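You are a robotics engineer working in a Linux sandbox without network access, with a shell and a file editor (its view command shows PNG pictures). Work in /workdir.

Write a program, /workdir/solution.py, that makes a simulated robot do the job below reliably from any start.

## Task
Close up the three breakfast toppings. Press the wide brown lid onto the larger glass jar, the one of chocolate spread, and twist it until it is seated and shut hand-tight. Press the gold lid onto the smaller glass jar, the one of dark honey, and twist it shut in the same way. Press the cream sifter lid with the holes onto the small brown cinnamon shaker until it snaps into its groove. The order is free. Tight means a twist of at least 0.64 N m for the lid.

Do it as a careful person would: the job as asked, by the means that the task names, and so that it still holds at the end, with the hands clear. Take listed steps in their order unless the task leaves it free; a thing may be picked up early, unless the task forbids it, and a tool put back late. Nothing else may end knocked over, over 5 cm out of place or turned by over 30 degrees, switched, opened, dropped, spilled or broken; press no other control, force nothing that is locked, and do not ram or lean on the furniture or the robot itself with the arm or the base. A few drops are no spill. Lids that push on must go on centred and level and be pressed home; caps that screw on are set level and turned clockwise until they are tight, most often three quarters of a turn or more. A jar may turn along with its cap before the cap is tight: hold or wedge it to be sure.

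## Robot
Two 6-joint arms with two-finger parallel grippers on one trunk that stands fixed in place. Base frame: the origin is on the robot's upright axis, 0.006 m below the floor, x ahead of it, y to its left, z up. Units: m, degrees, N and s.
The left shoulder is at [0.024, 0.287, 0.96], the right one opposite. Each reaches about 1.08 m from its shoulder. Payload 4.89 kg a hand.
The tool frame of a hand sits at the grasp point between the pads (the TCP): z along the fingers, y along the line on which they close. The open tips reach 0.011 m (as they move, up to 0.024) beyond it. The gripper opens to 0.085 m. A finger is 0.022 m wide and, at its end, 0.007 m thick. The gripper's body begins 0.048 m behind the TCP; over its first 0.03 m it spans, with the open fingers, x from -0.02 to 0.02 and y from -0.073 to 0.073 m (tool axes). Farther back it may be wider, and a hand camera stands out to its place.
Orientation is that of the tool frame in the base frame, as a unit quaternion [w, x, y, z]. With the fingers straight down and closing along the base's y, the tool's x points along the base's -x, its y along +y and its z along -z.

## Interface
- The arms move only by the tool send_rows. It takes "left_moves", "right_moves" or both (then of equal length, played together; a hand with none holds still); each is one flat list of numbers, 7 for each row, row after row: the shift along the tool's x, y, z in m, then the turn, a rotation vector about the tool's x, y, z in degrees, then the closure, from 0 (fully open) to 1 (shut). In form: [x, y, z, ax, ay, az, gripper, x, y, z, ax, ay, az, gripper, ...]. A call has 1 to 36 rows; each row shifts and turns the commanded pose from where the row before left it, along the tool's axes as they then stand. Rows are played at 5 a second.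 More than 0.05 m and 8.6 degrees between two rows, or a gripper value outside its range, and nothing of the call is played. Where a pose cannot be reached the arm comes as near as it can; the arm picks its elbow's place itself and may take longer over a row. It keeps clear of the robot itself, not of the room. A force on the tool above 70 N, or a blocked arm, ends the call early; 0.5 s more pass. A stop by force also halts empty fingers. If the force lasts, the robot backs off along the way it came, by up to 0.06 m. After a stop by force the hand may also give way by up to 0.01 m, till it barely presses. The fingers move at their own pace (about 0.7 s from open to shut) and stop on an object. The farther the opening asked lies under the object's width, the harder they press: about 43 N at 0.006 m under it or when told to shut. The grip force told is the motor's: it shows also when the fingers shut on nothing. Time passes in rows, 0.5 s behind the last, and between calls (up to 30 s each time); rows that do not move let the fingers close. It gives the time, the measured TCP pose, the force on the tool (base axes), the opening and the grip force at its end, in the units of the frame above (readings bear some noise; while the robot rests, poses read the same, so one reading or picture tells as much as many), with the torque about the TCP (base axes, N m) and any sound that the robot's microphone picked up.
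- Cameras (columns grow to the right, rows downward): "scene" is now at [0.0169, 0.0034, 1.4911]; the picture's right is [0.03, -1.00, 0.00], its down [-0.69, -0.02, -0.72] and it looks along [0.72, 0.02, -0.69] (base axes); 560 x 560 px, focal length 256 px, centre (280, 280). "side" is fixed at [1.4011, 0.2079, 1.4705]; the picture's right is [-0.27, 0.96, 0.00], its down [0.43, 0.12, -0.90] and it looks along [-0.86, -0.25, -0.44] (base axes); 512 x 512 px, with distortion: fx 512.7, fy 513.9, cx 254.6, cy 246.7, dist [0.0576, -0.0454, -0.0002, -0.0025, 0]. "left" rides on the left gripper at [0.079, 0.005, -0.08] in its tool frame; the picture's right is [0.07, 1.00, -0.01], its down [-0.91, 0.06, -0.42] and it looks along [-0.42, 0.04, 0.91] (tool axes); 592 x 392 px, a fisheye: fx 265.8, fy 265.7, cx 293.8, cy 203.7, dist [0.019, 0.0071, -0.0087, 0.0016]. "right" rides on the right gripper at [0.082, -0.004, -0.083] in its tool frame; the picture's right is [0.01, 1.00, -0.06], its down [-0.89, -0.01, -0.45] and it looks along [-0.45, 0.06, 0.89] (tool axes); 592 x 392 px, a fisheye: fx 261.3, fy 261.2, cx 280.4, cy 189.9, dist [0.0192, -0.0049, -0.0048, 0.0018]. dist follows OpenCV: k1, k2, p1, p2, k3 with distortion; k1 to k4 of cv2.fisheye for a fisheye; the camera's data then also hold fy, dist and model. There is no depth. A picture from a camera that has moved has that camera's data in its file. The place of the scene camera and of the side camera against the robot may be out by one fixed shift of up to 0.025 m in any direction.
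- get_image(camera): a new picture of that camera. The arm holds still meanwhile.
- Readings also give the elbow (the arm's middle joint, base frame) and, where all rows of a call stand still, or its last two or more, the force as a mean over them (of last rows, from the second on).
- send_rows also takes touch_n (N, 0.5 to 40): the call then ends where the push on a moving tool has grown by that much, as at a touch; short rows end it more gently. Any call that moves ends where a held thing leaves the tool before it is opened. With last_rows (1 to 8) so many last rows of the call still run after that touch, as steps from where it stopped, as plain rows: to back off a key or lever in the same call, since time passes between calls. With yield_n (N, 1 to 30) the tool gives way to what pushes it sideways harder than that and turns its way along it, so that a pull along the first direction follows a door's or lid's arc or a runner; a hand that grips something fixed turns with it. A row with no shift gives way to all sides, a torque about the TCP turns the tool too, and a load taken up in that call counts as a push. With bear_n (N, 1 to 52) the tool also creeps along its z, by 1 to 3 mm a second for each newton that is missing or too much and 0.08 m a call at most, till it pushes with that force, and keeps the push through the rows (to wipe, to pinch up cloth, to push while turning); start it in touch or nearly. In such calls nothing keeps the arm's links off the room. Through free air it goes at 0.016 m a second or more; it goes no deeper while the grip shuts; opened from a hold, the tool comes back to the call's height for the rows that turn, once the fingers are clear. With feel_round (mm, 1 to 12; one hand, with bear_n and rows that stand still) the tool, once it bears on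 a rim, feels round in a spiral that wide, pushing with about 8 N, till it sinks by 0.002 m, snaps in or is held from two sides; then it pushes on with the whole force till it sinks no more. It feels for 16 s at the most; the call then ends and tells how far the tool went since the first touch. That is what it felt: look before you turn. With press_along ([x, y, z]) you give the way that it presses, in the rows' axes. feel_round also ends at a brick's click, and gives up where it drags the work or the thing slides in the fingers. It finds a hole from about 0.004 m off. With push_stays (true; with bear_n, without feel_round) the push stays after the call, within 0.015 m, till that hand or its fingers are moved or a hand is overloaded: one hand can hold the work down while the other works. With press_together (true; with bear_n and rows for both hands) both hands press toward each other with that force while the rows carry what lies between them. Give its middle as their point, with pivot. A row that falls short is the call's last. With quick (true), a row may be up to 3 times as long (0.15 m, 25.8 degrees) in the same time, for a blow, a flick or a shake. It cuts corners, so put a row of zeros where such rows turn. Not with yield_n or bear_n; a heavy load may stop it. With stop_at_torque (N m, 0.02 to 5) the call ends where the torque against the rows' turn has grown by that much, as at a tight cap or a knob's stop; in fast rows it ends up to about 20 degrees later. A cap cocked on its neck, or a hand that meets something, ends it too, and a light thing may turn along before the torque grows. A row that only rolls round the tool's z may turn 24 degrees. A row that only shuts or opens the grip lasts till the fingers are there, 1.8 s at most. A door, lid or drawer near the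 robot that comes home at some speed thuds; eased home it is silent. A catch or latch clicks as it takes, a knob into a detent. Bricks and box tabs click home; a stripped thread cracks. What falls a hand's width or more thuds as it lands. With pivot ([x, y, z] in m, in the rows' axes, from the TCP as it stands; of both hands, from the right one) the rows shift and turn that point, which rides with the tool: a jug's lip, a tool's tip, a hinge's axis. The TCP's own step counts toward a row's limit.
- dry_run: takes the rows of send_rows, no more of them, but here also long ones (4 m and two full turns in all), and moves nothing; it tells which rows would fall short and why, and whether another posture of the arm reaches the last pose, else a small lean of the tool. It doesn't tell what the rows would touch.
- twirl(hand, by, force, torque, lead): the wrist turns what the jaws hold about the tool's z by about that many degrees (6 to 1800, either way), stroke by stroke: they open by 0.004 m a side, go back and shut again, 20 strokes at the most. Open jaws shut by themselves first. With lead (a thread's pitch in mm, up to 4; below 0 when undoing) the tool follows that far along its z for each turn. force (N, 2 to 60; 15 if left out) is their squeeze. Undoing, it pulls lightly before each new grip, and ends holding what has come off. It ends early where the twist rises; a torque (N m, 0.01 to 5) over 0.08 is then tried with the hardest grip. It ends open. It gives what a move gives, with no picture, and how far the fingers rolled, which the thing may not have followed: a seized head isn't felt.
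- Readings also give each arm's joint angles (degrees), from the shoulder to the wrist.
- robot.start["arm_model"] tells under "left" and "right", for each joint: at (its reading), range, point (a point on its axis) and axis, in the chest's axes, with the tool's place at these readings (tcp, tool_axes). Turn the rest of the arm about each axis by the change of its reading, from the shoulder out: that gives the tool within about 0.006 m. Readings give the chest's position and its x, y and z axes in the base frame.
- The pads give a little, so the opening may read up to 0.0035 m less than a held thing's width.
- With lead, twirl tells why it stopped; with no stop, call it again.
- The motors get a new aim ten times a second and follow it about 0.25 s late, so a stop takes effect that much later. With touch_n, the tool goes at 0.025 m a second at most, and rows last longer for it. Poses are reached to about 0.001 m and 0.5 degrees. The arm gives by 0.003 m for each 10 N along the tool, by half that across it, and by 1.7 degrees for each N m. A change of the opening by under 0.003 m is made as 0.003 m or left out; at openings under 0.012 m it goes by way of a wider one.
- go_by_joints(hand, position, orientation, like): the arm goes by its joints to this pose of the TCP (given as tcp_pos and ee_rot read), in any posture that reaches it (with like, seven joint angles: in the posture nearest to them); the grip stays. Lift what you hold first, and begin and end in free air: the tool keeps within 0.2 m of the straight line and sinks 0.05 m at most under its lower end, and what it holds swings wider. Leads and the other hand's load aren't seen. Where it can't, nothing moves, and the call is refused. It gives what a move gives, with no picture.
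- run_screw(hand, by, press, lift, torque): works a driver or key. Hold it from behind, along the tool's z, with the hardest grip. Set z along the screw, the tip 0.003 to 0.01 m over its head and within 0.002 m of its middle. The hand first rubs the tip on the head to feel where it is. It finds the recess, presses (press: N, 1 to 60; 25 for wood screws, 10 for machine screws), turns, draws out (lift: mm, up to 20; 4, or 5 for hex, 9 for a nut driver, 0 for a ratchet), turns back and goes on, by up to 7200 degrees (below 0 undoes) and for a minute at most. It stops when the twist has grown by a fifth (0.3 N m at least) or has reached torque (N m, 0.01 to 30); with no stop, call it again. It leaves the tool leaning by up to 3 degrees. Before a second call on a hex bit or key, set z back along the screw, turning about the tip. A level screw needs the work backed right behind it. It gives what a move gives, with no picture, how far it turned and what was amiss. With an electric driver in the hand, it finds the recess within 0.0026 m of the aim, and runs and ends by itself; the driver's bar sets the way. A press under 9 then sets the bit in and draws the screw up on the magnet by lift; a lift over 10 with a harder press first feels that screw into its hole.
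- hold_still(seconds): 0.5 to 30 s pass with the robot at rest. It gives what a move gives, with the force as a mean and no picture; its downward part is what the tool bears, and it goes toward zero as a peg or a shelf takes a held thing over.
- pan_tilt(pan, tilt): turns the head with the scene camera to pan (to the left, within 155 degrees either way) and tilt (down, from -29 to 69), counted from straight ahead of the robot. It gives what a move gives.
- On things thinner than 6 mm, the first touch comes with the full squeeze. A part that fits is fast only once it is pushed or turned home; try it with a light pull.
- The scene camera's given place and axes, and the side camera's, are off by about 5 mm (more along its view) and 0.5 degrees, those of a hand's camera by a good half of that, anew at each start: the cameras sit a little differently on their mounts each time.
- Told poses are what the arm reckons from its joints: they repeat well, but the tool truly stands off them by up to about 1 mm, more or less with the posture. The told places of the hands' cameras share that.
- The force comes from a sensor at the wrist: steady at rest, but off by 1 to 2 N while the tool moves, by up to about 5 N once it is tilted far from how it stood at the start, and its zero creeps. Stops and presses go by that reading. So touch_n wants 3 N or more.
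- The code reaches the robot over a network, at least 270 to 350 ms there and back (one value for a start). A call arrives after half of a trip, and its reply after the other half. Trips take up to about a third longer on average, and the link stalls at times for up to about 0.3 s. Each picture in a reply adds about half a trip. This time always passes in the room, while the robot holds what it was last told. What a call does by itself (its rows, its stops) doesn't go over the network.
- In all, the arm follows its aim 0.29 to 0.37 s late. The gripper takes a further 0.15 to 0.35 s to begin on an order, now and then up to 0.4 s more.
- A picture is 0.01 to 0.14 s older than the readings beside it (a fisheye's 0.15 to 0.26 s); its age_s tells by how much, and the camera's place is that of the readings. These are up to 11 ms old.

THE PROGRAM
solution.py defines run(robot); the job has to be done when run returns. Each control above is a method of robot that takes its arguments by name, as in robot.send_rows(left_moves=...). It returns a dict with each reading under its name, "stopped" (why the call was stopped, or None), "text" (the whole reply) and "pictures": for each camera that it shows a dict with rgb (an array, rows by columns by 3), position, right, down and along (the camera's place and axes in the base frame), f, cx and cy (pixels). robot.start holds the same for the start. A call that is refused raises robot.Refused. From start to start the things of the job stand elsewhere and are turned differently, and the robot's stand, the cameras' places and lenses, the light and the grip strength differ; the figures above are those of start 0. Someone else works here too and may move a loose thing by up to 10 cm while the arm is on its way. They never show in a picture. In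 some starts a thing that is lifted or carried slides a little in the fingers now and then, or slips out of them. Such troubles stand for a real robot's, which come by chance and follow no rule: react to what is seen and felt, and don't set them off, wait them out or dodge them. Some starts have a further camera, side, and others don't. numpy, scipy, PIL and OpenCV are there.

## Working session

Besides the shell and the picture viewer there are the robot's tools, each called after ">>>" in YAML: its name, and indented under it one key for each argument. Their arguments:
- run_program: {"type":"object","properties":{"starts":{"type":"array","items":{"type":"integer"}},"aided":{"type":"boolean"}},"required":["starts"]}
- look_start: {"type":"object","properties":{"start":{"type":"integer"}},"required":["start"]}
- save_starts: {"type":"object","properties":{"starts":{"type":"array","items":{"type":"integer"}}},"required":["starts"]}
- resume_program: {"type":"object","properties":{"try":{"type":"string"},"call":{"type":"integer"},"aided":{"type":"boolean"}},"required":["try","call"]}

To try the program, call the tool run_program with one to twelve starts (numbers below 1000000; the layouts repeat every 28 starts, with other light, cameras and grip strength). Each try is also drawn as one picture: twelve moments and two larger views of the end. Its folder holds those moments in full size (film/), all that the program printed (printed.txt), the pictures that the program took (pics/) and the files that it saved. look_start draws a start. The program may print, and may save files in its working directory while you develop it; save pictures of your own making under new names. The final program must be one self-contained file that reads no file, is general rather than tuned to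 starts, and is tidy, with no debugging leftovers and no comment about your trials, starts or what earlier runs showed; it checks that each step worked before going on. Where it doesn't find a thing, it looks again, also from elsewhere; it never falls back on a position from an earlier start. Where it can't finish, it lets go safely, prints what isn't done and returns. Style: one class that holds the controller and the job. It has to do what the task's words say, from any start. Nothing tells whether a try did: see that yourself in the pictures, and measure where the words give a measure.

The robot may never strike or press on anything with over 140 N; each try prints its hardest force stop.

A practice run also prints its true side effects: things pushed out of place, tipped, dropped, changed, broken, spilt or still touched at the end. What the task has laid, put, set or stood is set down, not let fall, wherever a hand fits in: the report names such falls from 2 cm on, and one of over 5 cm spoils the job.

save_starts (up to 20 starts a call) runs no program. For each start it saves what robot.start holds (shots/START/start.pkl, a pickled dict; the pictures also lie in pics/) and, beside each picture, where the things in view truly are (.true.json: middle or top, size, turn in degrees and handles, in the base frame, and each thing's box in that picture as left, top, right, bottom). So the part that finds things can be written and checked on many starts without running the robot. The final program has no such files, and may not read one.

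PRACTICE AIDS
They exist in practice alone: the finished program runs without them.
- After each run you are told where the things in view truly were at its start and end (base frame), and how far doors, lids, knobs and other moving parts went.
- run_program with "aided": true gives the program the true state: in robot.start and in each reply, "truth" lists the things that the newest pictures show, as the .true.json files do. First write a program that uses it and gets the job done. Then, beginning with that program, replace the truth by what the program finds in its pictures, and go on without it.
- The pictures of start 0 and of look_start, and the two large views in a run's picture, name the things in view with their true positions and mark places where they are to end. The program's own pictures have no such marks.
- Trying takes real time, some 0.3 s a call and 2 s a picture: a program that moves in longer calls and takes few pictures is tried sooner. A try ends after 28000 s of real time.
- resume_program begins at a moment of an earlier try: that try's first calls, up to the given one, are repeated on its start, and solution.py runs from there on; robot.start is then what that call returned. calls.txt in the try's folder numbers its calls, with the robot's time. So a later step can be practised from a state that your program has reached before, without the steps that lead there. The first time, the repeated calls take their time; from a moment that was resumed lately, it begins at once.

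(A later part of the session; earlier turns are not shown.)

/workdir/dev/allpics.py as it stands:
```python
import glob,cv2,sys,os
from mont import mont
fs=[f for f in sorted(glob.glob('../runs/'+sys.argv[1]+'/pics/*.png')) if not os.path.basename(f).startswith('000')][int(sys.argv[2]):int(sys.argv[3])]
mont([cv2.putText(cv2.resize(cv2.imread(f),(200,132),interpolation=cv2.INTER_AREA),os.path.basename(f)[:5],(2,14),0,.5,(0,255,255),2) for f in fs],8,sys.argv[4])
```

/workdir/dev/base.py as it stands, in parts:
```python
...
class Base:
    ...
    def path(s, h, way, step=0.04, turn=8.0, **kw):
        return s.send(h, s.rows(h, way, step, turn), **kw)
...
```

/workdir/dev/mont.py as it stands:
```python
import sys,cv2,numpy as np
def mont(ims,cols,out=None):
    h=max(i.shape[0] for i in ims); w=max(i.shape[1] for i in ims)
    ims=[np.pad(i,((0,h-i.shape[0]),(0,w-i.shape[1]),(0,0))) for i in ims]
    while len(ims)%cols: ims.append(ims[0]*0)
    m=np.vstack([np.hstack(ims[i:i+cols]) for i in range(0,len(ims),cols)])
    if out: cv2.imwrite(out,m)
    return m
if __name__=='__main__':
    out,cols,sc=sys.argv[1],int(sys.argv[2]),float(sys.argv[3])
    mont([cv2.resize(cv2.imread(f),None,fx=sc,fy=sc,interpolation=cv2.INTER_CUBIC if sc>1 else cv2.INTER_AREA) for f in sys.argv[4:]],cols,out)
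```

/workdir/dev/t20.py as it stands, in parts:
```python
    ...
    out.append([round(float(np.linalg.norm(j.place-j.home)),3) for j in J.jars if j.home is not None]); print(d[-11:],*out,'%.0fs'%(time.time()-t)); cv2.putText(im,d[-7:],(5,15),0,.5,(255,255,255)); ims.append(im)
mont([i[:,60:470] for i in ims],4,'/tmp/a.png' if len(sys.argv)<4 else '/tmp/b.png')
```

>>> run_program:
  starts: [112008,201601,224003,252004,280006,308007,336009,364010,392014,420017,448021,476026]

```text
start 112008: the program ran to its end; ended at 697 s after 294 calls; force stops 0; side effects: none; picture: runs/034_start112008/film.png
truly, at the start (base frame, m): cinnamon shaker middle [0.44, 0.248, 0.932], turned -76.0 degrees; choc spread jar middle [0.8, -0.035, 0.964], turned 104.0 degrees; honey jar middle [0.755, 0.085, 0.957], turned 102.0 degrees; lid middle [0.519, -0.149, 0.919], turned 6.0 degrees; spoon middle [0.528, -0.028, 0.917], turned 37.0 degrees; breakfast bowl middle [0.473, 0.112, 0.942], turned 25.0 degrees; sifter lid middle [0.413, 0.369, 0.916], turned 10.0 degrees; glass measuring jug middle [0.385, 0.478, 0.956], turned 9.0 degrees; half-cup measure middle [0.552, 0.311, 0.925], turned -130.0 degrees; eggshell middle [0.54, 0.441, 0.922], turned -24.0 degrees; small plastic cup middle [0.665, 0.262, 0.927], turned 30.0 degrees
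truly, at the end (base frame, m): cinnamon shaker middle [0.44, 0.248, 0.932], turned -76.0 degrees; choc spread jar middle [0.803, -0.033, 0.964], turned 110.0 degrees; honey jar middle [0.754, 0.086, 0.957], turned 108.0 degrees; canister lid middle [0.611, 0.608, 1.043], turned 32.0 degrees; half-cup measure middle [0.552, 0.311, 0.925], turned -130.0 degrees; eggshell middle [0.54, 0.441, 0.922], turned -24.0 degrees; kitchen scale middle [0.619, -0.657, 0.918], turned -83.0 degrees; eggshell middle [0.575, 0.489, 0.929], turned 5.0 degrees; glass measuring jug middle [0.385, 0.478, 0.956], turned 9.0 degrees; sifter lid middle [0.44, 0.248, 0.958], turned 10.0 degrees; kitchen scale tare button middle [0.541, -0.722, 0.928], slid to -0.0 (shut 0.0, open 0.002); oats canister middle [0.611, 0.608, 0.968], turned 32.0 degrees; small plastic cup middle [0.665, 0.262, 0.927], turned 30.0 degrees; blue-rimmed ramekin middle [0.773, 0.388, 0.94], turned 6.0 degrees; quarter-cup measure middle [0.64, 0.178, 0.92], turned 138.0 degrees; breakfast bowl middle [0.473, 0.112, 0.942], turned 25.0 degrees
truly, parts that move: kitchen scale tare button slides from 0 (shut) to 2 (open) mm: -0 at the start, -0 to -0 on the way, -0 at the end; pantry cupboard drawer slides from 0 (shut) to 445 (open) mm: 0 at the start, 0 to 0 on the way, 0 at the end; top utensil unit drawer slides from 0 (shut) to 445 (open) mm: 0 at the start, 0 to 0 on the way, 0 at the end

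start 201601: the program ran to its end; ended at 759 s after 311 calls; force stops 0; side effects: none; picture: runs/034_start201601/film.png
truly, at the start (base frame, m): cinnamon shaker middle [0.504, 0.122, 0.937], turned -103.0 degrees; choc spread jar middle [0.705, -0.267, 0.969], turned -171.0 degrees; honey jar middle [0.815, -0.19, 0.962], turned 74.0 degrees; lid middle [0.597, -0.287, 0.924], turned -1.0 degrees; spoon middle [0.564, -0.19, 0.922], turned -12.0 degrees; lid middle [0.678, -0.373, 0.921], turned -9.0 degrees; sifter lid middle [0.567, 0.208, 0.922], turned -4.0 degrees; breakfast bowl middle [0.571, -0.063, 0.948], turned 21.0 degrees
truly, at the end (base frame, m): cinnamon shaker middle [0.503, 0.122, 0.937], turned -103.0 degrees; choc spread jar middle [0.709, -0.262, 0.969], turned -173.0 degrees; honey jar middle [0.811, -0.185, 0.962], turned 74.0 degrees; glass measuring jug middle [0.604, 0.402, 0.961], turned -51.0 degrees; eggshell middle [0.688, 0.321, 0.936], turned -4.0 degrees; canister lid middle [0.818, 0.411, 1.049], turned 5.0 degrees; eggshell middle [0.651, 0.298, 0.927], turned -2.0 degrees; lid middle [0.709, -0.262, 1.018], turned 88.0 degrees; apple middle [0.779, -0.635, 0.945], turned 66.0 degrees; oats canister middle [0.818, 0.411, 0.973], turned 5.0 degrees; half-cup measure middle [0.699, 0.204, 0.93], turned -138.0 degrees; sifter lid middle [0.503, 0.122, 0.964], turned -4.0 degrees; kitchen scale middle [0.529, -0.814, 0.923], turned -93.0 degrees; spoon middle [0.564, -0.19, 0.922], turned -12.0 degrees; kitchen scale tare button middle [0.44, -0.864, 0.933], slid to -0.0 (shut 0.0, open 0.002); small plastic cup middle [0.709, 0.089, 0.932], turned -3.0 degrees
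truly, parts that move: kitchen scale tare button slides from 0 (shut) to 2 (open) mm: -0 at the start, -0 to -0 on the way, -0 at the end; top utensil unit drawer slides from 0 (shut) to 445 (open) mm: 0 at the start, 0 to 0 on the way, 0 at the end; pantry cupboard drawer slides from 0 (shut) to 445 (open) mm: 0 at the start, 0 to 0 on the way, 0 at the end
Setback: the brown lid has turned in the fingers.

start 224003: the program ran to its end; ended at 539 s after 231 calls; force stops 0; side effects: none; picture: runs/034_start224003/film.png
truly, at the start (base frame, m): cinnamon shaker middle [0.469, 0.183, 0.933], turned -27.0 degrees; choc spread jar middle [0.445, -0.241, 0.964], turned -29.0 degrees; honey jar middle [0.673, -0.241, 0.957], turned -35.0 degrees; lid middle [0.559, -0.309, 0.919], turned 0.0 degrees; breakfast bowl middle [0.468, 0.005, 0.943], turned -58.0 degrees; spoon middle [0.553, -0.081, 0.918], turned 37.0 degrees; lid middle [0.73, -0.342, 0.916], turned -1.0 degrees; quarter-cup measure middle [0.603, 0.106, 0.921], turned -180.0 degrees; sifter lid middle [0.518, 0.268, 0.917], turned -9.0 degrees
truly, at the end (base frame, m): cinnamon shaker middle [0.469, 0.183, 0.933], turned -27.0 degrees; choc spread jar middle [0.447, -0.241, 0.964], turned -30.0 degrees; honey jar middle [0.671, -0.243, 0.957], turned -35.0 degrees; glass measuring jug middle [0.533, 0.419, 0.957], turned -44.0 degrees; canister lid middle [0.771, 0.489, 1.044], turned -5.0 degrees; lid middle [0.447, -0.241, 1.013], turned 89.0 degrees; eggshell middle [0.67, 0.354, 0.931], turned -6.0 degrees; eggshell middle [0.621, 0.311, 0.923], turned 32.0 degrees; apple middle [0.758, -0.564, 0.94], turned -11.0 degrees; lid middle [0.671, -0.243, 1.002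], turned 89.0 degrees; kitchen scale middle [0.486, -0.745, 0.918], turned -77.0 degrees; sifter lid middle [0.469, 0.183, 0.959], turned -9.0 degrees; oats canister middle [0.771, 0.489, 0.968], turned -5.0 degrees; half-cup measure middle [0.637, 0.211, 0.926], turned -162.0 degrees; blue-rimmed ramekin middle [0.792, 0.253, 0.941], turned -1.0 degrees; kitchen scale tare button middle [0.415, -0.819, 0.928], slid to -0.0 (shut 0.0, open 0.002)
truly, parts that move: kitchen scale tare button slides from 0 (shut) to 2 (open) mm: -0 at the start, -0 to -0 on the way, -0 at the end; pantry cupboard drawer slides from 0 (shut) to 445 (open) mm: 0 at the start, 0 to 0 on the way, 0 at the end; top utensil unit drawer slides from 0 (shut) to 445 (open) mm: 0 at the start, 0 to 0 on the way, 0 at the end

start 252004: the program ran to its end; ended at 658 s after 269 calls; force stops 0; side effects: none; picture: runs/034_start252004/film.png
truly, at the start (base frame, m): cinnamon shaker middle [0.466, 0.139, 0.934], turned 23.0 degrees; choc spread jar middle [0.699, -0.225, 0.966], turned -44.0 degrees; honey jar middle [0.844, -0.043, 0.959], turned -170.0 degrees; breakfast bowl middle [0.513, 0.011, 0.944], turned -21.0 degrees; lid middle [0.607, -0.284, 0.921], turned -10.0 degrees; spoon middle [0.495, -0.17, 0.919], turned 43.0 degrees; sifter lid middle [0.515, 0.257, 0.918], turned -3.0 degrees; lid middle [0.677, -0.379, 0.918], turned -5.0 degrees; half-cup measure middle [0.65, 0.186, 0.927], turned -149.0 degrees; glass measuring jug middle [0.547, 0.368, 0.958], turned 31.0 degrees; quarter-cup measure middle [0.692, 0.03, 0.922], turned 135.0 degrees
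truly, at the end (base frame, m): cinnamon shaker middle [0.465, 0.139, 0.934], turned 23.0 degrees; choc spread jar middle [0.699, -0.227, 0.966], turned -41.0 degrees; honey jar middle [0.844, -0.045, 0.959], turned -171.0 degrees; glass measuring jug middle [0.547, 0.368, 0.958], turned 31.0 degrees; eggshell middle [0.646, 0.344, 0.923], turned -50.0 degrees; eggshell middle [0.686, 0.334, 0.931], turned -6.0 degrees; canister lid middle [0.816, 0.438, 1.045], turned -2.0 degrees; lid middle [0.699, -0.227, 1.014], turned 83.0 degrees; half-cup measure middle [0.65, 0.186, 0.927], turned -149.0 degrees; oats canister middle [0.816, 0.438, 0.97], turned -2.0 degrees; sifter lid middle [0.465, 0.139, 0.96], turned -3.0 degrees; kitchen scale middle [0.502, -0.797, 0.92], turned -95.0 degrees; apple middle [0.816, -0.637, 0.942], turned 15.0 degrees; blue-rimmed ramekin middle [0.785, 0.247, 0.942], turned -21.0 degrees; spoon middle [0.495, -0.17, 0.919], turned 43.0 degrees; kitchen scale tare button middle [0.412, -0.845, 0.93], slid to -0.0 (shut 0.0, open 0.002)
truly, parts that move: kitchen scale tare button slides from 0 (shut) to 2 (open) mm: -0 at the start, -0 to -0 on the way, -0 at the end; pantry cupboard drawer slides from 0 (shut) to 445 (open) mm: 0 at the start, 0 to 0 on the way, 0 at the end; top utensil unit drawer slides from 0 (shut) to 445 (open) mm: 0 at the start, 0 to 0 on the way, 0 at the end

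start 280006: the program ran to its end; ended at 711 s after 298 calls; force stops 0; side effects: none; picture: runs/034_start280006/film.png
truly, at the start (base frame, m): cinnamon shaker middle [0.532, 0.163, 0.932], turned -18.0 degrees; choc spread jar middle [0.883, -0.107, 0.963], turned 168.0 degrees; honey jar middle [0.887, 0.072, 0.956], turned -56.0 degrees; lid middle [0.563, -0.254, 0.918], turned -5.0 degrees; spoon middle [0.541, -0.136, 0.916], turned 46.0 degrees; lid middle [0.773, -0.359, 0.915], turned -1.0 degrees; breakfast bowl middle [0.518, 0.012, 0.942], turned -31.0 degrees; quarter-cup measure middle [0.667, 0.03, 0.92], turned 122.0 degrees; glass measuring jug middle [0.517, 0.382, 0.956], turned 23.0 degrees
truly, at the end (base frame, m): cinnamon shaker middle [0.532, 0.162, 0.932], turned -19.0 degrees; choc spread jar middle [0.882, -0.111, 0.963], turned 171.0 degrees; honey jar middle [0.887, 0.07, 0.956], turned -59.0 degrees; glass measuring jug middle [0.517, 0.382, 0.956], turned 23.0 degrees; canister lid middle [0.74, 0.501, 1.043], turned -50.0 degrees; eggshell middle [0.696, 0.355, 0.93], turned -3.0 degrees; oats canister middle [0.74, 0.501, 0.967], turned -50.0 degrees; sifter lid middle [0.532, 0.162, 0.958], turned 1.0 degrees; eggshell middle [0.738, 0.34, 0.921], turned -26.0 degrees; kitchen scale middle [0.574, -0.784, 0.917], turned -91.0 degrees; half-cup measure middle [0.714, 0.227, 0.925], turned -162.0 degrees; kitchen scale tare button middle [0.486, -0.837, 0.927], slid to -0.0 (shut 0.0, open 0.002); apple middle [0.879, -0.607, 0.943], turned 19.0 degrees; spoon middle [0.541, -0.136, 0.916], turned 46.0 degrees; small plastic cup middle [0.75, 0.123, 0.927], turned -45.0 degrees
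truly, parts that move: kitchen scale tare button slides from 0 (shut) to 2 (open) mm: -0 at the start, -0 to -0 on the way, -0 at the end; top utensil unit drawer slides from 0 (shut) to 445 (open) mm: 0 at the start, 0 to 0 on the way, 0 at the end; pantry cupboard drawer slides from 0 (shut) to 445 (open) mm: 0 at the start, 0 to 0 on the way, 0 at the end

start 308007: the program ran to its end; ended at 740 s after 300 calls; force stops 0; side effects: none; picture: runs/034_start308007/film.png
truly, at the start (base frame, m): cinnamon shaker middle [0.458, 0.211, 0.937], turned -115.0 degrees; choc spread jar middle [0.706, -0.104, 0.969], turned 23.0 degrees; honey jar middle [0.783, 0.161, 0.962], turned 4.0 degrees; spoon middle [0.541, -0.124, 0.922], turned 54.0 degrees; breakfast bowl middle [0.462, 0.026, 0.947], turned 10.0 degrees; sifter lid middle [0.473, 0.308, 0.921], turned 2.0 degrees; eggshell middle [0.564, 0.324, 0.927], turned -24.0 degrees; lid middle [0.601, -0.264, 0.924], turned 5.0 degrees; quarter-cup measure middle [0.582, 0.144, 0.925], turned 141.0 degrees; half-cup measure middle [0.636, 0.274, 0.93], turned -159.0 degrees; glass measuring jug middle [0.461, 0.447, 0.961], turned -18.0 degrees; eggshell middle [0.599, 0.414, 0.935], turned 3.0 degrees; small plastic cup middle [0.697, 0.192, 0.932], turned 53.0 degrees; canister lid middle [0.64, 0.557, 1.048], turned 61.0 degrees; lid middle [0.708, -0.263, 0.921], turned 0.0 degrees; blue-rimmed ramekin middle [0.783, 0.289, 0.945], turned 72.0 degrees
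truly, at the end (base frame, m): cinnamon shaker middle [0.459, 0.211, 0.937], turned -115.0 degrees; choc spread jar middle [0.706, -0.104, 0.969], turned 23.0 degrees; honey jar middle [0.782, 0.157, 0.962], turned 11.0 degrees; canister lid middle [0.64, 0.557, 1.048], turned 61.0 degrees; glass measuring jug middle [0.461, 0.447, 0.961], turned -18.0 degrees; eggshell middle [0.599, 0.414, 0.935], turned 3.0 degrees; eggshell middle [0.564, 0.324, 0.927], turned -24.0 degrees; oats canister middle [0.64, 0.557, 0.973], turned 61.0 degrees; half-cup measure middle [0.636, 0.274, 0.93], turned -159.0 degrees; sifter lid middle [0.459, 0.211, 0.963], turned 8.0 degrees; kitchen scale middle [0.604, -0.733, 0.923], turned -85.0 degrees; kitchen scale tare button middle [0.523, -0.795, 0.933], slid to -0.0 (shut 0.0, open 0.002); blue-rimmed ramekin middle [0.783, 0.289, 0.945], turned 72.0 degrees; small plastic cup middle [0.697, 0.192, 0.932], turned 53.0 degrees; lid middle [0.782, 0.157, 1.006], turned 86.0 degrees; quarter-cup measure middle [0.582, 0.144, 0.925], turned 141.0 degrees
truly, parts that move: kitchen scale tare button slides from 0 (shut) to 2 (open) mm: -0 at the start, -0 to -0 on the way, -0 at the end; pantry cupboard drawer slides from 0 (shut) to 445 (open) mm: 0 at the start, 0 to 0 on the way, 0 at the end; top utensil unit drawer slides from 0 (shut) to 445 (open) mm: 0 at the start, 0 to 0 on the way, 0 at the end

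start 336009: the program ran to its end; ended at 853 s after 384 calls; force stops 0; side effects: none; picture: runs/034_start336009/film.png
truly, at the start (base frame, m): cinnamon shaker middle [0.49, 0.205, 0.924], turned 125.0 degrees; choc spread jar middle [0.825, -0.147, 0.956], turned 76.0 degrees; honey jar middle [0.933, -0.069, 0.949], turned 81.0 degrees; sifter lid middle [0.522, 0.335, 0.908], turned 4.0 degrees; breakfast bowl middle [0.516, 0.043, 0.934], turned -38.0 degrees; eggshell middle [0.609, 0.357, 0.913], turned 26.0 degrees; half-cup measure middle [0.678, 0.253, 0.917], turned -142.0 degrees; glass measuring jug middle [0.541, 0.45, 0.948], turned 19.0 degrees; eggshell middle [0.678, 0.405, 0.922], turned 0.0 degrees; quarter-cup measure middle [0.694, 0.098, 0.912], turned 119.0 degrees; small plastic cup middle [0.768, 0.201, 0.919], turned 8.0 degrees; blue-rimmed ramekin middle [0.848, 0.251, 0.932], turned 13.0 degrees; spoon middle [0.617, -0.128, 0.909], turned 47.0 degrees; canister lid middle [0.74, 0.571, 1.035], turned -21.0 degrees
truly, at the end (base frame, m): cinnamon shaker middle [0.48, 0.203, 0.924], turned 141.0 degrees; choc spread jar middle [0.826, -0.144, 0.956], turned 82.0 degrees; honey jar middle [0.935, -0.066, 0.949], turned 91.0 degrees; glass measuring jug middle [0.541, 0.45, 0.948], turned 19.0 degrees; eggshell middle [0.609, 0.357, 0.913], turned 26.0 degrees; eggshell middle [0.678, 0.405, 0.922], turned 0.0 degrees; canister lid middle [0.74, 0.571, 1.035], turned -21.0 degrees; sifter lid middle [0.48, 0.203, 0.95], turned 20.0 degrees; half-cup measure middle [0.678, 0.253, 0.917], turned -142.0 degrees; kitchen scale middle [0.622, -0.74, 0.91], turned -88.0 degrees; oats canister middle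 [0.74, 0.571, 0.96], turned -21.0 degrees; kitchen scale tare button middle [0.538, -0.798, 0.92], slid to -0.0 (shut 0.0, open 0.002); small plastic cup middle [0.768, 0.201, 0.919], turned 8.0 degrees; apple middle [0.872, -0.527, 0.931], turned -12.0 degrees; blue-rimmed ramekin middle [0.848, 0.251, 0.932], turned 13.0 degrees
truly, parts that move: kitchen scale tare button slides from 0 (shut) to 2 (open) mm: -0 at the start, -0 to -0 on the way, -0 at the end; pantry cupboard drawer slides from 0 (shut) to 445 (open) mm: 0 at the start, 0 to 0 on the way, 0 at the end; top utensil unit drawer slides from 0 (shut) to 445 (open) mm: 0 at the start, 0 to 0 on the way, 0 at the end
Setback: the sifter lid does not go over the rim.
While letting go: the left hand fell short: stopped in row 5 (left hand): the held thing left the tool; the commanded pose is now the measured one.

start 364010: the program ran to its end; ended at 714 s after 289 calls; force stops 0; side effects: none; picture: runs/034_start364010/film.png
truly, at the start (base frame, m): cinnamon shaker middle [0.458, 0.272, 0.932], turned -45.0 degrees; choc spread jar middle [0.79, -0.075, 0.964], turned -100.0 degrees; honey jar middle [0.889, 0.041, 0.957], turned 13.0 degrees; breakfast bowl middle [0.514, 0.129, 0.942], turned 24.0 degrees; half-cup measure middle [0.594, 0.311, 0.925], turned -159.0 degrees; sifter lid middle [0.545, 0.413, 0.916], turned 7.0 degrees; quarter-cup measure middle [0.66, 0.155, 0.92], turned 144.0 degrees; small plastic cup middle [0.73, 0.244, 0.927], turned -41.0 degrees; spoon middle [0.526, -0.05, 0.917], turned 41.0 degrees; eggshell middle [0.641, 0.432, 0.921], turned 1.0 degrees; eggshell middle [0.619, 0.463, 0.93], turned 3.0 degrees; glass measuring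 jug middle [0.497, 0.536, 0.956], turned 22.0 degrees; blue-rimmed ramekin middle [0.747, 0.398, 0.94], turned 38.0 degrees; lid middle [0.658, -0.18, 0.919], turned 6.0 degrees; canister lid middle [0.732, 0.573, 1.043], turned 56.0 degrees
truly, at the end (base frame, m): cinnamon shaker middle [0.457, 0.271, 0.932], turned -45.0 degrees; choc spread jar middle [0.79, -0.073, 0.964], turned -99.0 degrees; honey jar middle [0.886, 0.046, 0.957], turned 17.0 degrees; glass measuring jug middle [0.497, 0.536, 0.956], turned 22.0 degrees; sifter lid middle [0.457, 0.271, 0.958], turned 7.0 degrees; eggshell middle [0.619, 0.463, 0.93], turned 3.0 degrees; half-cup measure middle [0.594, 0.311, 0.925], turned -159.0 degrees; kitchen scale middle [0.601, -0.683, 0.918], turned -86.0 degrees; eggshell middle [0.641, 0.432, 0.921], turned 1.0 degrees; canister lid middle [0.732, 0.573, 1.043], turned 56.0 degrees; kitchen scale tare button middle [0.519, -0.743, 0.928], slid to -0.0 (shut 0.0, open 0.002); blue-rimmed ramekin middle [0.747, 0.398, 0.94], turned 38.0 degrees; oats canister middle [0.732, 0.573, 0.968], turned 56.0 degrees; small plastic cup middle [0.73, 0.244, 0.927], turned -41.0 degrees; breakfast bowl middle [0.514, 0.129, 0.942], turned 24.0 degrees; quarter-cup measure middle [0.66, 0.155, 0.92], turned 144.0 degrees
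truly, parts that move: kitchen scale tare button slides from 0 (shut) to 2 (open) mm: -0 at the start, -0 to -0 on the way, -0 at the end; pantry cupboard drawer slides from 0 (shut) to 445 (open) mm: 0 at the start, 0 to 0 on the way, 0 at the end; top utensil unit drawer slides from 0 (shut) to 445 (open) mm: 0 at the start, 0 to 0 on the way, 0 at the end

start 392014: the program ran to its end; ended at 762 s after 322 calls; force stops 0; side effects: none; picture: runs/034_start392014/film.png
truly, at the start (base frame, m): cinnamon shaker middle [0.52, 0.17, 0.931], turned 110.0 degrees; choc spread jar middle [0.756, -0.182, 0.963], turned 151.0 degrees; honey jar middle [0.853, 0.013, 0.956], turned -159.0 degrees; breakfast bowl middle [0.535, 0.026, 0.942], turned 28.0 degrees; sifter lid middle [0.554, 0.257, 0.916], turned -2.0 degrees; quarter-cup measure middle [0.676, 0.099, 0.92], turned 143.0 degrees; half-cup measure middle [0.669, 0.228, 0.924], turned -141.0 degrees; small plastic cup middle [0.737, 0.153, 0.926], turned -25.0 degrees; glass measuring jug middle [0.579, 0.425, 0.955], turned -16.0 degrees; spoon middle [0.568, -0.152, 0.916], turned -10.0 degrees; lid middle [0.556, -0.306, 0.918], turned 3.0 degrees; eggshell middle [0.684, 0.375, 0.93], turned -3.0 degrees; eggshell middle [0.707, 0.34, 0.922], turned -25.0 degrees
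truly, at the end (base frame, m): cinnamon shaker middle [0.519, 0.169, 0.931], turned 110.0 degrees; choc spread jar middle [0.757, -0.18, 0.963], turned 151.0 degrees; honey jar middle [0.856, 0.013, 0.956], turned -160.0 degrees; glass measuring jug middle [0.579, 0.425, 0.955], turned -16.0 degrees; canister lid middle [0.791, 0.469, 1.043], turned -20.0 degrees; eggshell middle [0.684, 0.375, 0.93], turned -3.0 degrees; eggshell middle [0.707, 0.34, 0.922], turned -25.0 degrees; sifter lid middle [0.519, 0.169, 0.958], turned -1.0 degrees; half-cup measure middle [0.669, 0.228, 0.924], turned -141.0 degrees; kitchen scale middle [0.56, -0.765, 0.917], turned -92.0 degrees; oats canister middle [0.791, 0.469, 0.967], turned -20.0 degrees; kitchen scale tare button middle [0.473, -0.818, 0.927], slid to -0.0 (shut 0.0, open 0.002); apple middle [0.865, -0.588, 0.943], turned 18.0 degrees; small plastic cup middle [0.737, 0.153, 0.926], turned -25.0 degrees; lid middle [0.757, -0.18, 1.012], turned 96.0 degrees; spoon middle [0.568, -0.152, 0.916], turned -10.0 degrees
truly, parts that move: kitchen scale tare button slides from 0 (shut) to 2 (open) mm: -0 at the start, -0 to -0 on the way, -0 at the end; pantry cupboard drawer slides from 0 (shut) to 445 (open) mm: 0 at the start, 0 to 0 on the way, 0 at the end; top utensil unit drawer slides from 0 (shut) to 445 (open) mm: 0 at the start, 0 to 0 on the way, 0 at the end
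Setback: the brown lid has turned in the fingers.

start 420017: the program ran to its end; ended at 690 s after 294 calls; force stops 0; side effects: none; picture: runs/034_start420017/film.png
truly, at the start (base frame, m): cinnamon shaker middle [0.405, 0.212, 0.937], turned 99.0 degrees; choc spread jar middle [0.76, 0.029, 0.969], turned 53.0 degrees; honey jar middle [0.883, -0.079, 0.962], turned 41.0 degrees; breakfast bowl middle [0.489, 0.097, 0.947], turned 27.0 degrees; spoon middle [0.524, -0.094, 0.922], turned 53.0 degrees; sifter lid middle [0.427, 0.358, 0.921], turned 7.0 degrees; lid middle [0.629, -0.237, 0.924], turned 2.0 degrees
truly, at the end (base frame, m): cinnamon shaker middle [0.404, 0.213, 0.937], turned 99.0 degrees; choc spread jar middle [0.76, 0.026, 0.969], turned 57.0 degrees; honey jar middle [0.88, -0.078, 0.962], turned 41.0 degrees; canister lid middle [0.631, 0.601, 1.048], turned 53.0 degrees; eggshell middle [0.585, 0.447, 0.936], turned 5.0 degrees; eggshell middle [0.587, 0.392, 0.926], turned -12.0 degrees; glass measuring jug middle [0.407, 0.462, 0.961], turned 0.0 degrees; half-cup measure middle [0.594, 0.272, 0.93], turned -123.0 degrees; kitchen scale middle [0.617, -0.698, 0.923], turned -84.0 degrees; oats canister middle [0.631, 0.601, 0.973], turned 53.0 degrees; kitchen scale tare button middle [0.537, -0.762, 0.933], slid to -0.0 (shut 0.0, open 0.002); sifter lid middle [0.404, 0.213, 0.963], turned 18.0 degrees; small plastic cup middle [0.67, 0.225, 0.932], turned 3.0 degrees; blue-rimmed ramekin middle [0.754, 0.311, 0.945], turned 15.0 degrees; quarter-cup measure middle [0.653, 0.141, 0.925], turned 129.0 degrees; breakfast bowl middle [0.489, 0.097, 0.947], turned 27.0 degrees
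truly, parts that move: kitchen scale tare button slides from 0 (shut) to 2 (open) mm: -0 at the start, -0 to -0 on the way, -0 at the end; pantry cupboard drawer slides from 0 (shut) to 445 (open) mm: 0 at the start, 0 to 0 on the way, 0 at the end; top utensil unit drawer slides from 0 (shut) to 445 (open) mm: 0 at the start, 0 to 0 on the way, 0 at the end

start 448021: the program ran to its end; ended at 801 s after 330 calls; force stops 0; side effects: none; picture: runs/034_start448021/film.png
truly, at the start (base frame, m): cinnamon shaker middle [0.528, 0.153, 0.932], turned 67.0 degrees; choc spread jar middle [0.78, -0.185, 0.964], turned -9.0 degrees; honey jar middle [0.894, -0.052, 0.957], turned -88.0 degrees; lid middle [0.587, -0.325, 0.919], turned -3.0 degrees; spoon middle [0.597, -0.149, 0.917], turned 24.0 degrees; sifter lid middle [0.538, 0.248, 0.917], turned -6.0 degrees; breakfast bowl middle [0.586, -0.012, 0.943], turned -21.0 degrees; half-cup measure middle [0.663, 0.222, 0.925], turned -132.0 degrees; lid middle [0.722, -0.369, 0.916], turned -2.0 degrees; quarter-cup measure middle [0.694, 0.083, 0.921], turned 140.0 degrees; glass measuring jug middle [0.588, 0.44, 0.956], turned 25.0 degrees
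truly, at the end (base frame, m): cinnamon shaker middle [0.528, 0.153, 0.932], turned 67.0 degrees; choc spread jar middle [0.78, -0.182, 0.964], turned 0.0 degrees; honey jar middle [0.895, -0.052, 0.957], turned -88.0 degrees; glass measuring jug middle [0.588, 0.44, 0.956], turned 25.0 degrees; eggshell middle [0.716, 0.357, 0.931], turned -6.0 degrees; half-cup measure middle [0.663, 0.222, 0.925], turned -132.0 degrees; sifter lid middle [0.528, 0.153, 0.959], turned -6.0 degrees; canister lid middle [0.853, 0.441, 1.044], turned -14.0 degrees; kitchen scale middle [0.537, -0.775, 0.918], turned -94.0 degrees; eggshell middle [0.756, 0.348, 0.922], turned -47.0 degrees; apple middle [0.842, -0.549, 0.941], turned 61.0 degrees; kitchen scale tare button middle [0.447, -0.823, 0.928], slid to -0.0 (shut 0.0, open 0.002); oats canister middle [0.853, 0.441, 0.968], turned -14.0 degrees; lid middle [0.78, -0.182, 1.013], turned 132.0 degrees; spoon middle [0.597, -0.149, 0.917], turned 24.0 degrees; blue-rimmed ramekin middle [0.853, 0.22, 0.94], turned -3.0 degrees
truly, parts that move: kitchen scale tare button slides from 0 (shut) to 2 (open) mm: -0 at the start, -0 to -0 on the way, -0 at the end; pantry cupboard drawer slides from 0 (shut) to 445 (open) mm: 0 at the start, 0 to 0 on the way, 0 at the end; top utensil unit drawer slides from 0 (shut) to 445 (open) mm: 0 at the start, 0 to 0 on the way, 0 at the end
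Setback: the right hand fell short: stopped in row 6 (right hand): the held thing left the tool; the commanded pose is now the measured one.

start 476026: the program ran to its end; ended at 678 s after 294 calls; force stops 0; side effects: none; picture: runs/034_start476026/film.png
truly, at the start (base frame, m): cinnamon shaker middle [0.458, 0.267, 0.927], turned -136.0 degrees; choc spread jar middle [0.676, -0.055, 0.959], turned 6.0 degrees; honey jar middle [0.771, -0.01, 0.952], turned 84.0 degrees; lid middle [0.598, -0.196, 0.914], turned 3.0 degrees; breakfast bowl middle [0.445, 0.136, 0.938], turned 47.0 degrees; sifter lid middle [0.446, 0.392, 0.911], turned 4.0 degrees; spoon middle [0.525, 0.037, 0.912], turned 58.0 degrees; quarter-cup measure middle [0.631, 0.187, 0.915], turned 102.0 degrees; half-cup measure middle [0.602, 0.329, 0.92], turned -140.0 degrees; eggshell middle [0.548, 0.424, 0.917], turned 32.0 degrees; glass measuring jug middle [0.428, 0.524, 0.951], turned -1.0 degrees
truly, at the end (base frame, m): cinnamon shaker middle [0.457, 0.267, 0.927], turned -136.0 degrees; choc spread jar middle [0.677, -0.053, 0.959], turned 2.0 degrees; honey jar middle [0.773, -0.01, 0.952], turned 86.0 degrees; kitchen scale middle [0.578, -0.665, 0.913], turned -86.0 degrees; eggshell middle [0.548, 0.424, 0.917], turned 32.0 degrees; half-cup measure middle [0.602, 0.329, 0.92], turned -140.0 degrees; eggshell middle [0.597, 0.481, 0.925], turned 2.0 degrees; sifter lid middle [0.457, 0.267, 0.954], turned 4.0 degrees; glass measuring jug middle [0.428, 0.524, 0.951], turned -1.0 degrees; kitchen scale tare button middle [0.495, -0.726, 0.923], slid to -0.0 (shut 0.0, open 0.002); canister lid middle [0.635, 0.671, 1.038], turned 25.0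 degrees; small plastic cup middle [0.684, 0.266, 0.922], turned -21.0 degrees; blue-rimmed ramekin middle [0.784, 0.345, 0.935], turned 2.0 degrees; apple middle [0.834, -0.479, 0.936], turned 73.0 degrees; quarter-cup measure middle [0.631, 0.187, 0.915], turned 102.0 degrees; oats canister middle [0.635, 0.671, 0.963], turned 25.0 degrees
truly, parts that move: kitchen scale tare button slides from 0 (shut) to 2 (open) mm: -0 at the start, -0 to -0 on the way, -0 at the end; pantry cupboard drawer slides from 0 (shut) to 445 (open) mm: 0 at the start, 0 to 0 on the way, 0 at the end; top utensil unit drawer slides from 0 (shut) to 445 (open) mm: 0 at the start, 0 to 0 on the way, 0 at the end
```

```bash
cd /workdir/dev
python - <<'E'
import glob,cv2,os
from mont import mont
ims=[]
for d in sorted(glob.glob('../runs/034_*')):
    im=cv2.imread(sorted(glob.glob(d+'/film/*.png'))[-1]); h,w=im.shape[:2]
    ims.append(cv2.putText(cv2.resize(im,(380,int(380*h/w)),interpolation=cv2.INTER_AREA),d.split('start')[1],(4,16),0,.55,(0,255,255),2))
print(h,w); mont(ims,4,'/tmp/b.png')
E
python allpics.py 034_start448021 26 50 /tmp/a.png
```

```text
400 640
```

View /tmp/b.png

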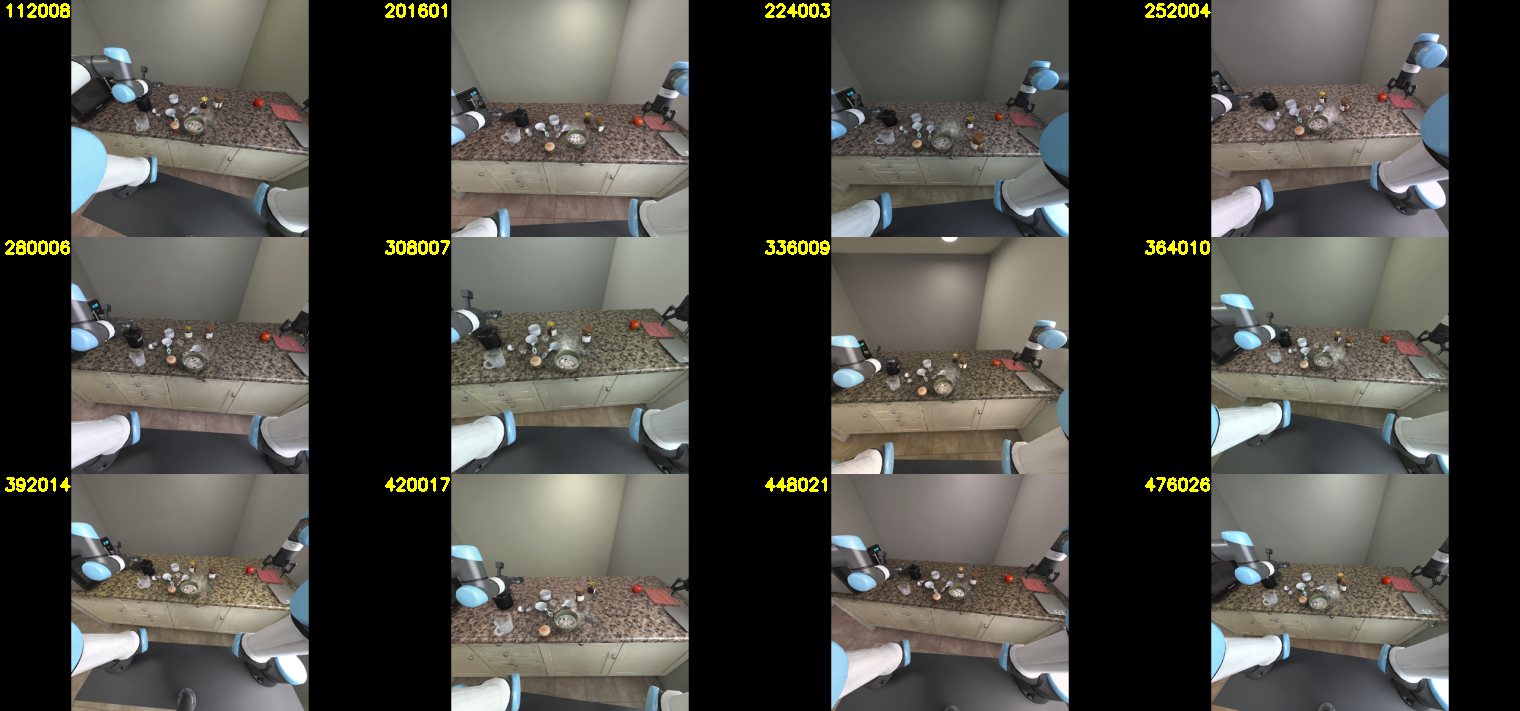

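View /tmp/a.png

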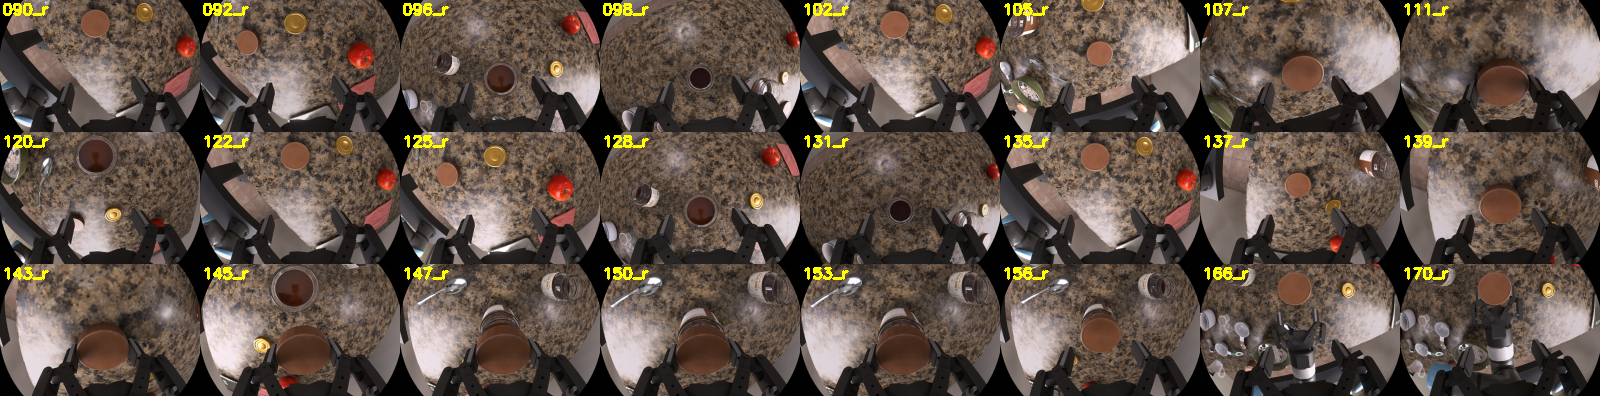

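```bash
cd /workdir/dev && md5sum ../solution.py final_034.py; sed -n 150,215p ../runs/034_start448021/calls.txt | awk '{printf "%s:%s%s ", $1, $2, ($4=="get_image"?"I":"")}'; echo; python - <<'E'
import glob,cv2,os
from mont import mont
ims=[]
fs=[f for f in sorted(glob.glob('../runs/034_start336009/pics/*left.png')) if int(os.path.basename(f)[:3])>50]
print([os.path.basename(f)[:3] for f in fs])
for f in fs[4:16]: ims.append(cv2.putText(cv2.resize(cv2.imread(f),(330,218),interpolation=cv2.INTER_AREA),os.path.basename(f)[:5],(2,14),0,.5,(0,255,255),2))
mont(ims,4,'/tmp/c.png')
E
```

```text
1efb3b270e2be56a43b43c687ed0ba95  ../solution.py
1efb3b270e2be56a43b43c687ed0ba95  final_034.py
150:354.5 151:357.0 152:359.6 153:362.6 154:364.0 155:366.9 156:369.3 157:372.0 158:375.0 159:376.4 160:379.0 161:381.4 162:383.4 163:386.4 164:387.8 165:390.5 166:392.8 167:395.5 168:401.8 169:403.0 170:404.2 171:405.4 172:406.8 173:409.3 174:410.5 175:412.2 176:413.8 177:416.0 178:419.4 179:421.2 180:425.7 181:433.1 182:433.4I 183:441.9 184:443.5 185:443.9I 186:446.3 187:446.7I 188:461.2 189:461.6I 190:463.2 191:465.8 192:468.5 193:470.4 194:477.3 195:480.9 196:482.6 197:484.6 198:485.0I 199:492.4 200:492.8I 201:494.6 202:498.4 203:501.1 204:504.1 205:505.6 206:507.1 207:508.7 208:511.1 209:511.4I 210:513.1 211:517.0 212:519.7 213:521.7 214:531.8 215:535.2 
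['059', '061', '064', '067', '070', '073', '075', '077', '122', '124', '126', '128', '131', '133', '135', '139', '141', '143', '146']
```

View /tmp/c.png

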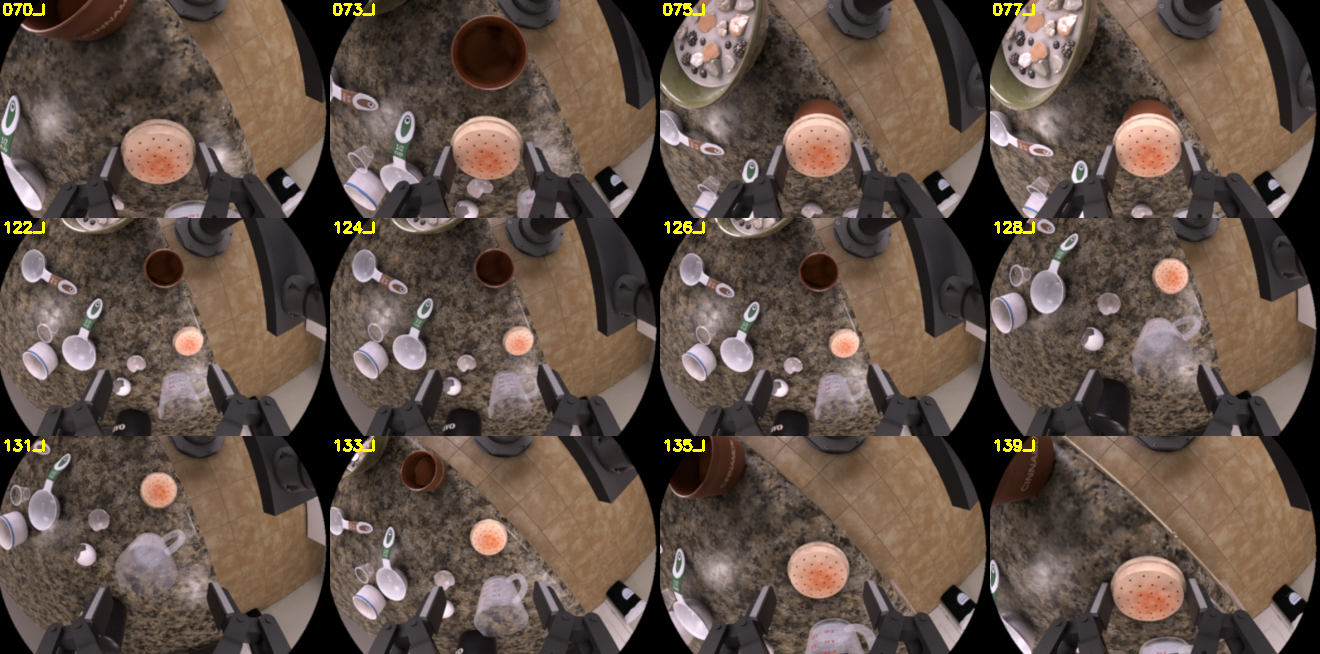

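```bash
cd /workdir/dev && sed -n 52,112p ../runs/034_start336009/calls.txt | awk '{printf "%s:%s%s ", $1, $2, ($4=="get_image"?"I":"")}'; cat > probe.py <<'E'
import numpy as np
def run(robot):
    r=robot.start
    for h in ('left','right'):
        print(h,r.get(h+'_tcp_pos'),'F',r.get(h+'_wrist_force'),'M',r.get(h+'_moment'),'gap',r.get(h+'_finger_gap'))
    print(r.get('stopped'),r.get('heard'))
    for t in robot.get_image(camera='left').get('truth') or []:
        if t['name'] in ('sifter lid','cinnamon shaker','lid','choc spread jar'): print(t['name'],t['centre'],t['size'],t['yaw'],t['tilt'])
E
cp probe.py ../solution.py
```

```text
52:115.7 53:117.7 54:118.1I 55:121.8 56:122.2I 57:125.4 58:125.8I 59:127.7 60:128.0I 61:130.0 62:131.9 63:133.7 64:135.7 65:137.4 66:139.4 67:141.2 68:143.2 69:145.0 70:146.9 71:148.7 72:150.6 73:152.3 74:154.3 75:156.0 76:158.0 77:159.7 78:161.6 79:163.5 80:165.4 81:167.2 82:169.2 83:171.0 84:173.0 85:174.7 86:176.7 87:178.5 88:180.4 89:181.6 90:183.2 91:184.5 92:186.5 93:188.7 94:190.4 95:193.2 96:196.2 97:196.5I 98:198.1 99:198.5I 100:200.2 101:200.5I 102:202.7 103:203.1I 104:204.9 105:205.4I 106:207.8 107:208.2I 108:214.0 109:214.4I 110:217.0 111:220.0 112:220.4I 
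```

>>> resume_program:
  try: "034_start448021"
  call: 171
  aided: true

```text
start 448021: the program ran to its end; ended at 406 s after 1 calls; force stops 0; side effects: choc spread is still touched; choc spread/cap is still touched; picture: runs/035_start448021/film.png
truly, at the start (base frame, m): cinnamon shaker middle [0.528, 0.153, 0.932], turned 67.0 degrees; choc spread jar middle [0.78, -0.185, 0.964], turned -9.0 degrees; honey jar middle [0.894, -0.052, 0.957], turned -88.0 degrees; lid middle [0.587, -0.325, 0.919], turned -3.0 degrees; spoon middle [0.597, -0.149, 0.917], turned 24.0 degrees; sifter lid middle [0.538, 0.248, 0.917], turned -6.0 degrees; breakfast bowl middle [0.586, -0.012, 0.943], turned -21.0 degrees; half-cup measure middle [0.663, 0.222, 0.925], turned -132.0 degrees; lid middle [0.722, -0.369, 0.916], turned -2.0 degrees; quarter-cup measure middle [0.694, 0.083, 0.921], turned 140.0 degrees; glass measuring jug middle [0.588, 0.44, 0.956], turned 25.0 degrees
truly, at the end (base frame, m): cinnamon shaker middle [0.528, 0.153, 0.932], turned 67.0 degrees; choc spread jar middle [0.781, -0.184, 0.964], turned -6.0 degrees; honey jar middle [0.894, -0.052, 0.957], turned -88.0 degrees; lid middle [0.781, -0.184, 1.013], turned 125.0 degrees; spoon middle [0.597, -0.149, 0.917], turned 24.0 degrees; lid middle [0.722, -0.369, 0.916], turned -2.0 degrees; pantry cupboard drawer middle [0.704, -0.076, 0.777], slid to 0.0 (shut 0.0, open 0.445); breakfast bowl middle [0.586, -0.012, 0.943], turned -21.0 degrees; quarter-cup measure middle [0.694, 0.083, 0.921], turned 140.0 degrees; small plastic cup middle [0.799, 0.119, 0.927], turned 8.0 degrees; apple middle [0.842, -0.549, 0.941], turned 61.0 degrees; blue-rimmed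 ramekin middle [0.853, 0.22, 0.94], turned -3.0 degrees; sifter lid middle [0.528, 0.153, 0.959], turned -6.0 degrees; half-cup measure middle [0.663, 0.222, 0.925], turned -132.0 degrees
truly, parts that move: kitchen scale tare button slides from 0 (shut) to 2 (open) mm: -0 at the start, -0 to -0 on the way, -0 at the end; pantry cupboard drawer slides from 0 (shut) to 445 (open) mm: 0 at the start, 0 to 0 on the way, 0 at the end; top utensil unit drawer slides from 0 (shut) to 445 (open) mm: 0 at the start, 0 to 0 on the way, 0 at the end
left [0.778, -0.1825, 0.963] F [3.2, 5.9, 1.4] M [-0.21, 0.1, -2.0] gap 0.076
right [0.7825, -0.1854, 1.0231] F [-0.6, -1.9, 0.7] M [0.15, 0.11, 1.27] gap 0.0736
None None
cinnamon shaker [0.528, 0.153, 0.932] [0.063, 0.062, 0.046] 67.0 0
choc spread jar [0.781, -0.184, 0.964] [0.078, 0.078, 0.11] -6.0 0
lid [0.781, -0.184, 1.013] [0.074, 0.073, 0.02] 125.0 0
lid [0.722, -0.369, 0.916] [0.06, 0.059, 0.014] -2.0 0
sifter lid [0.528, 0.153, 0.959] [0.068, 0.066, 0.015] -6.0 0
```

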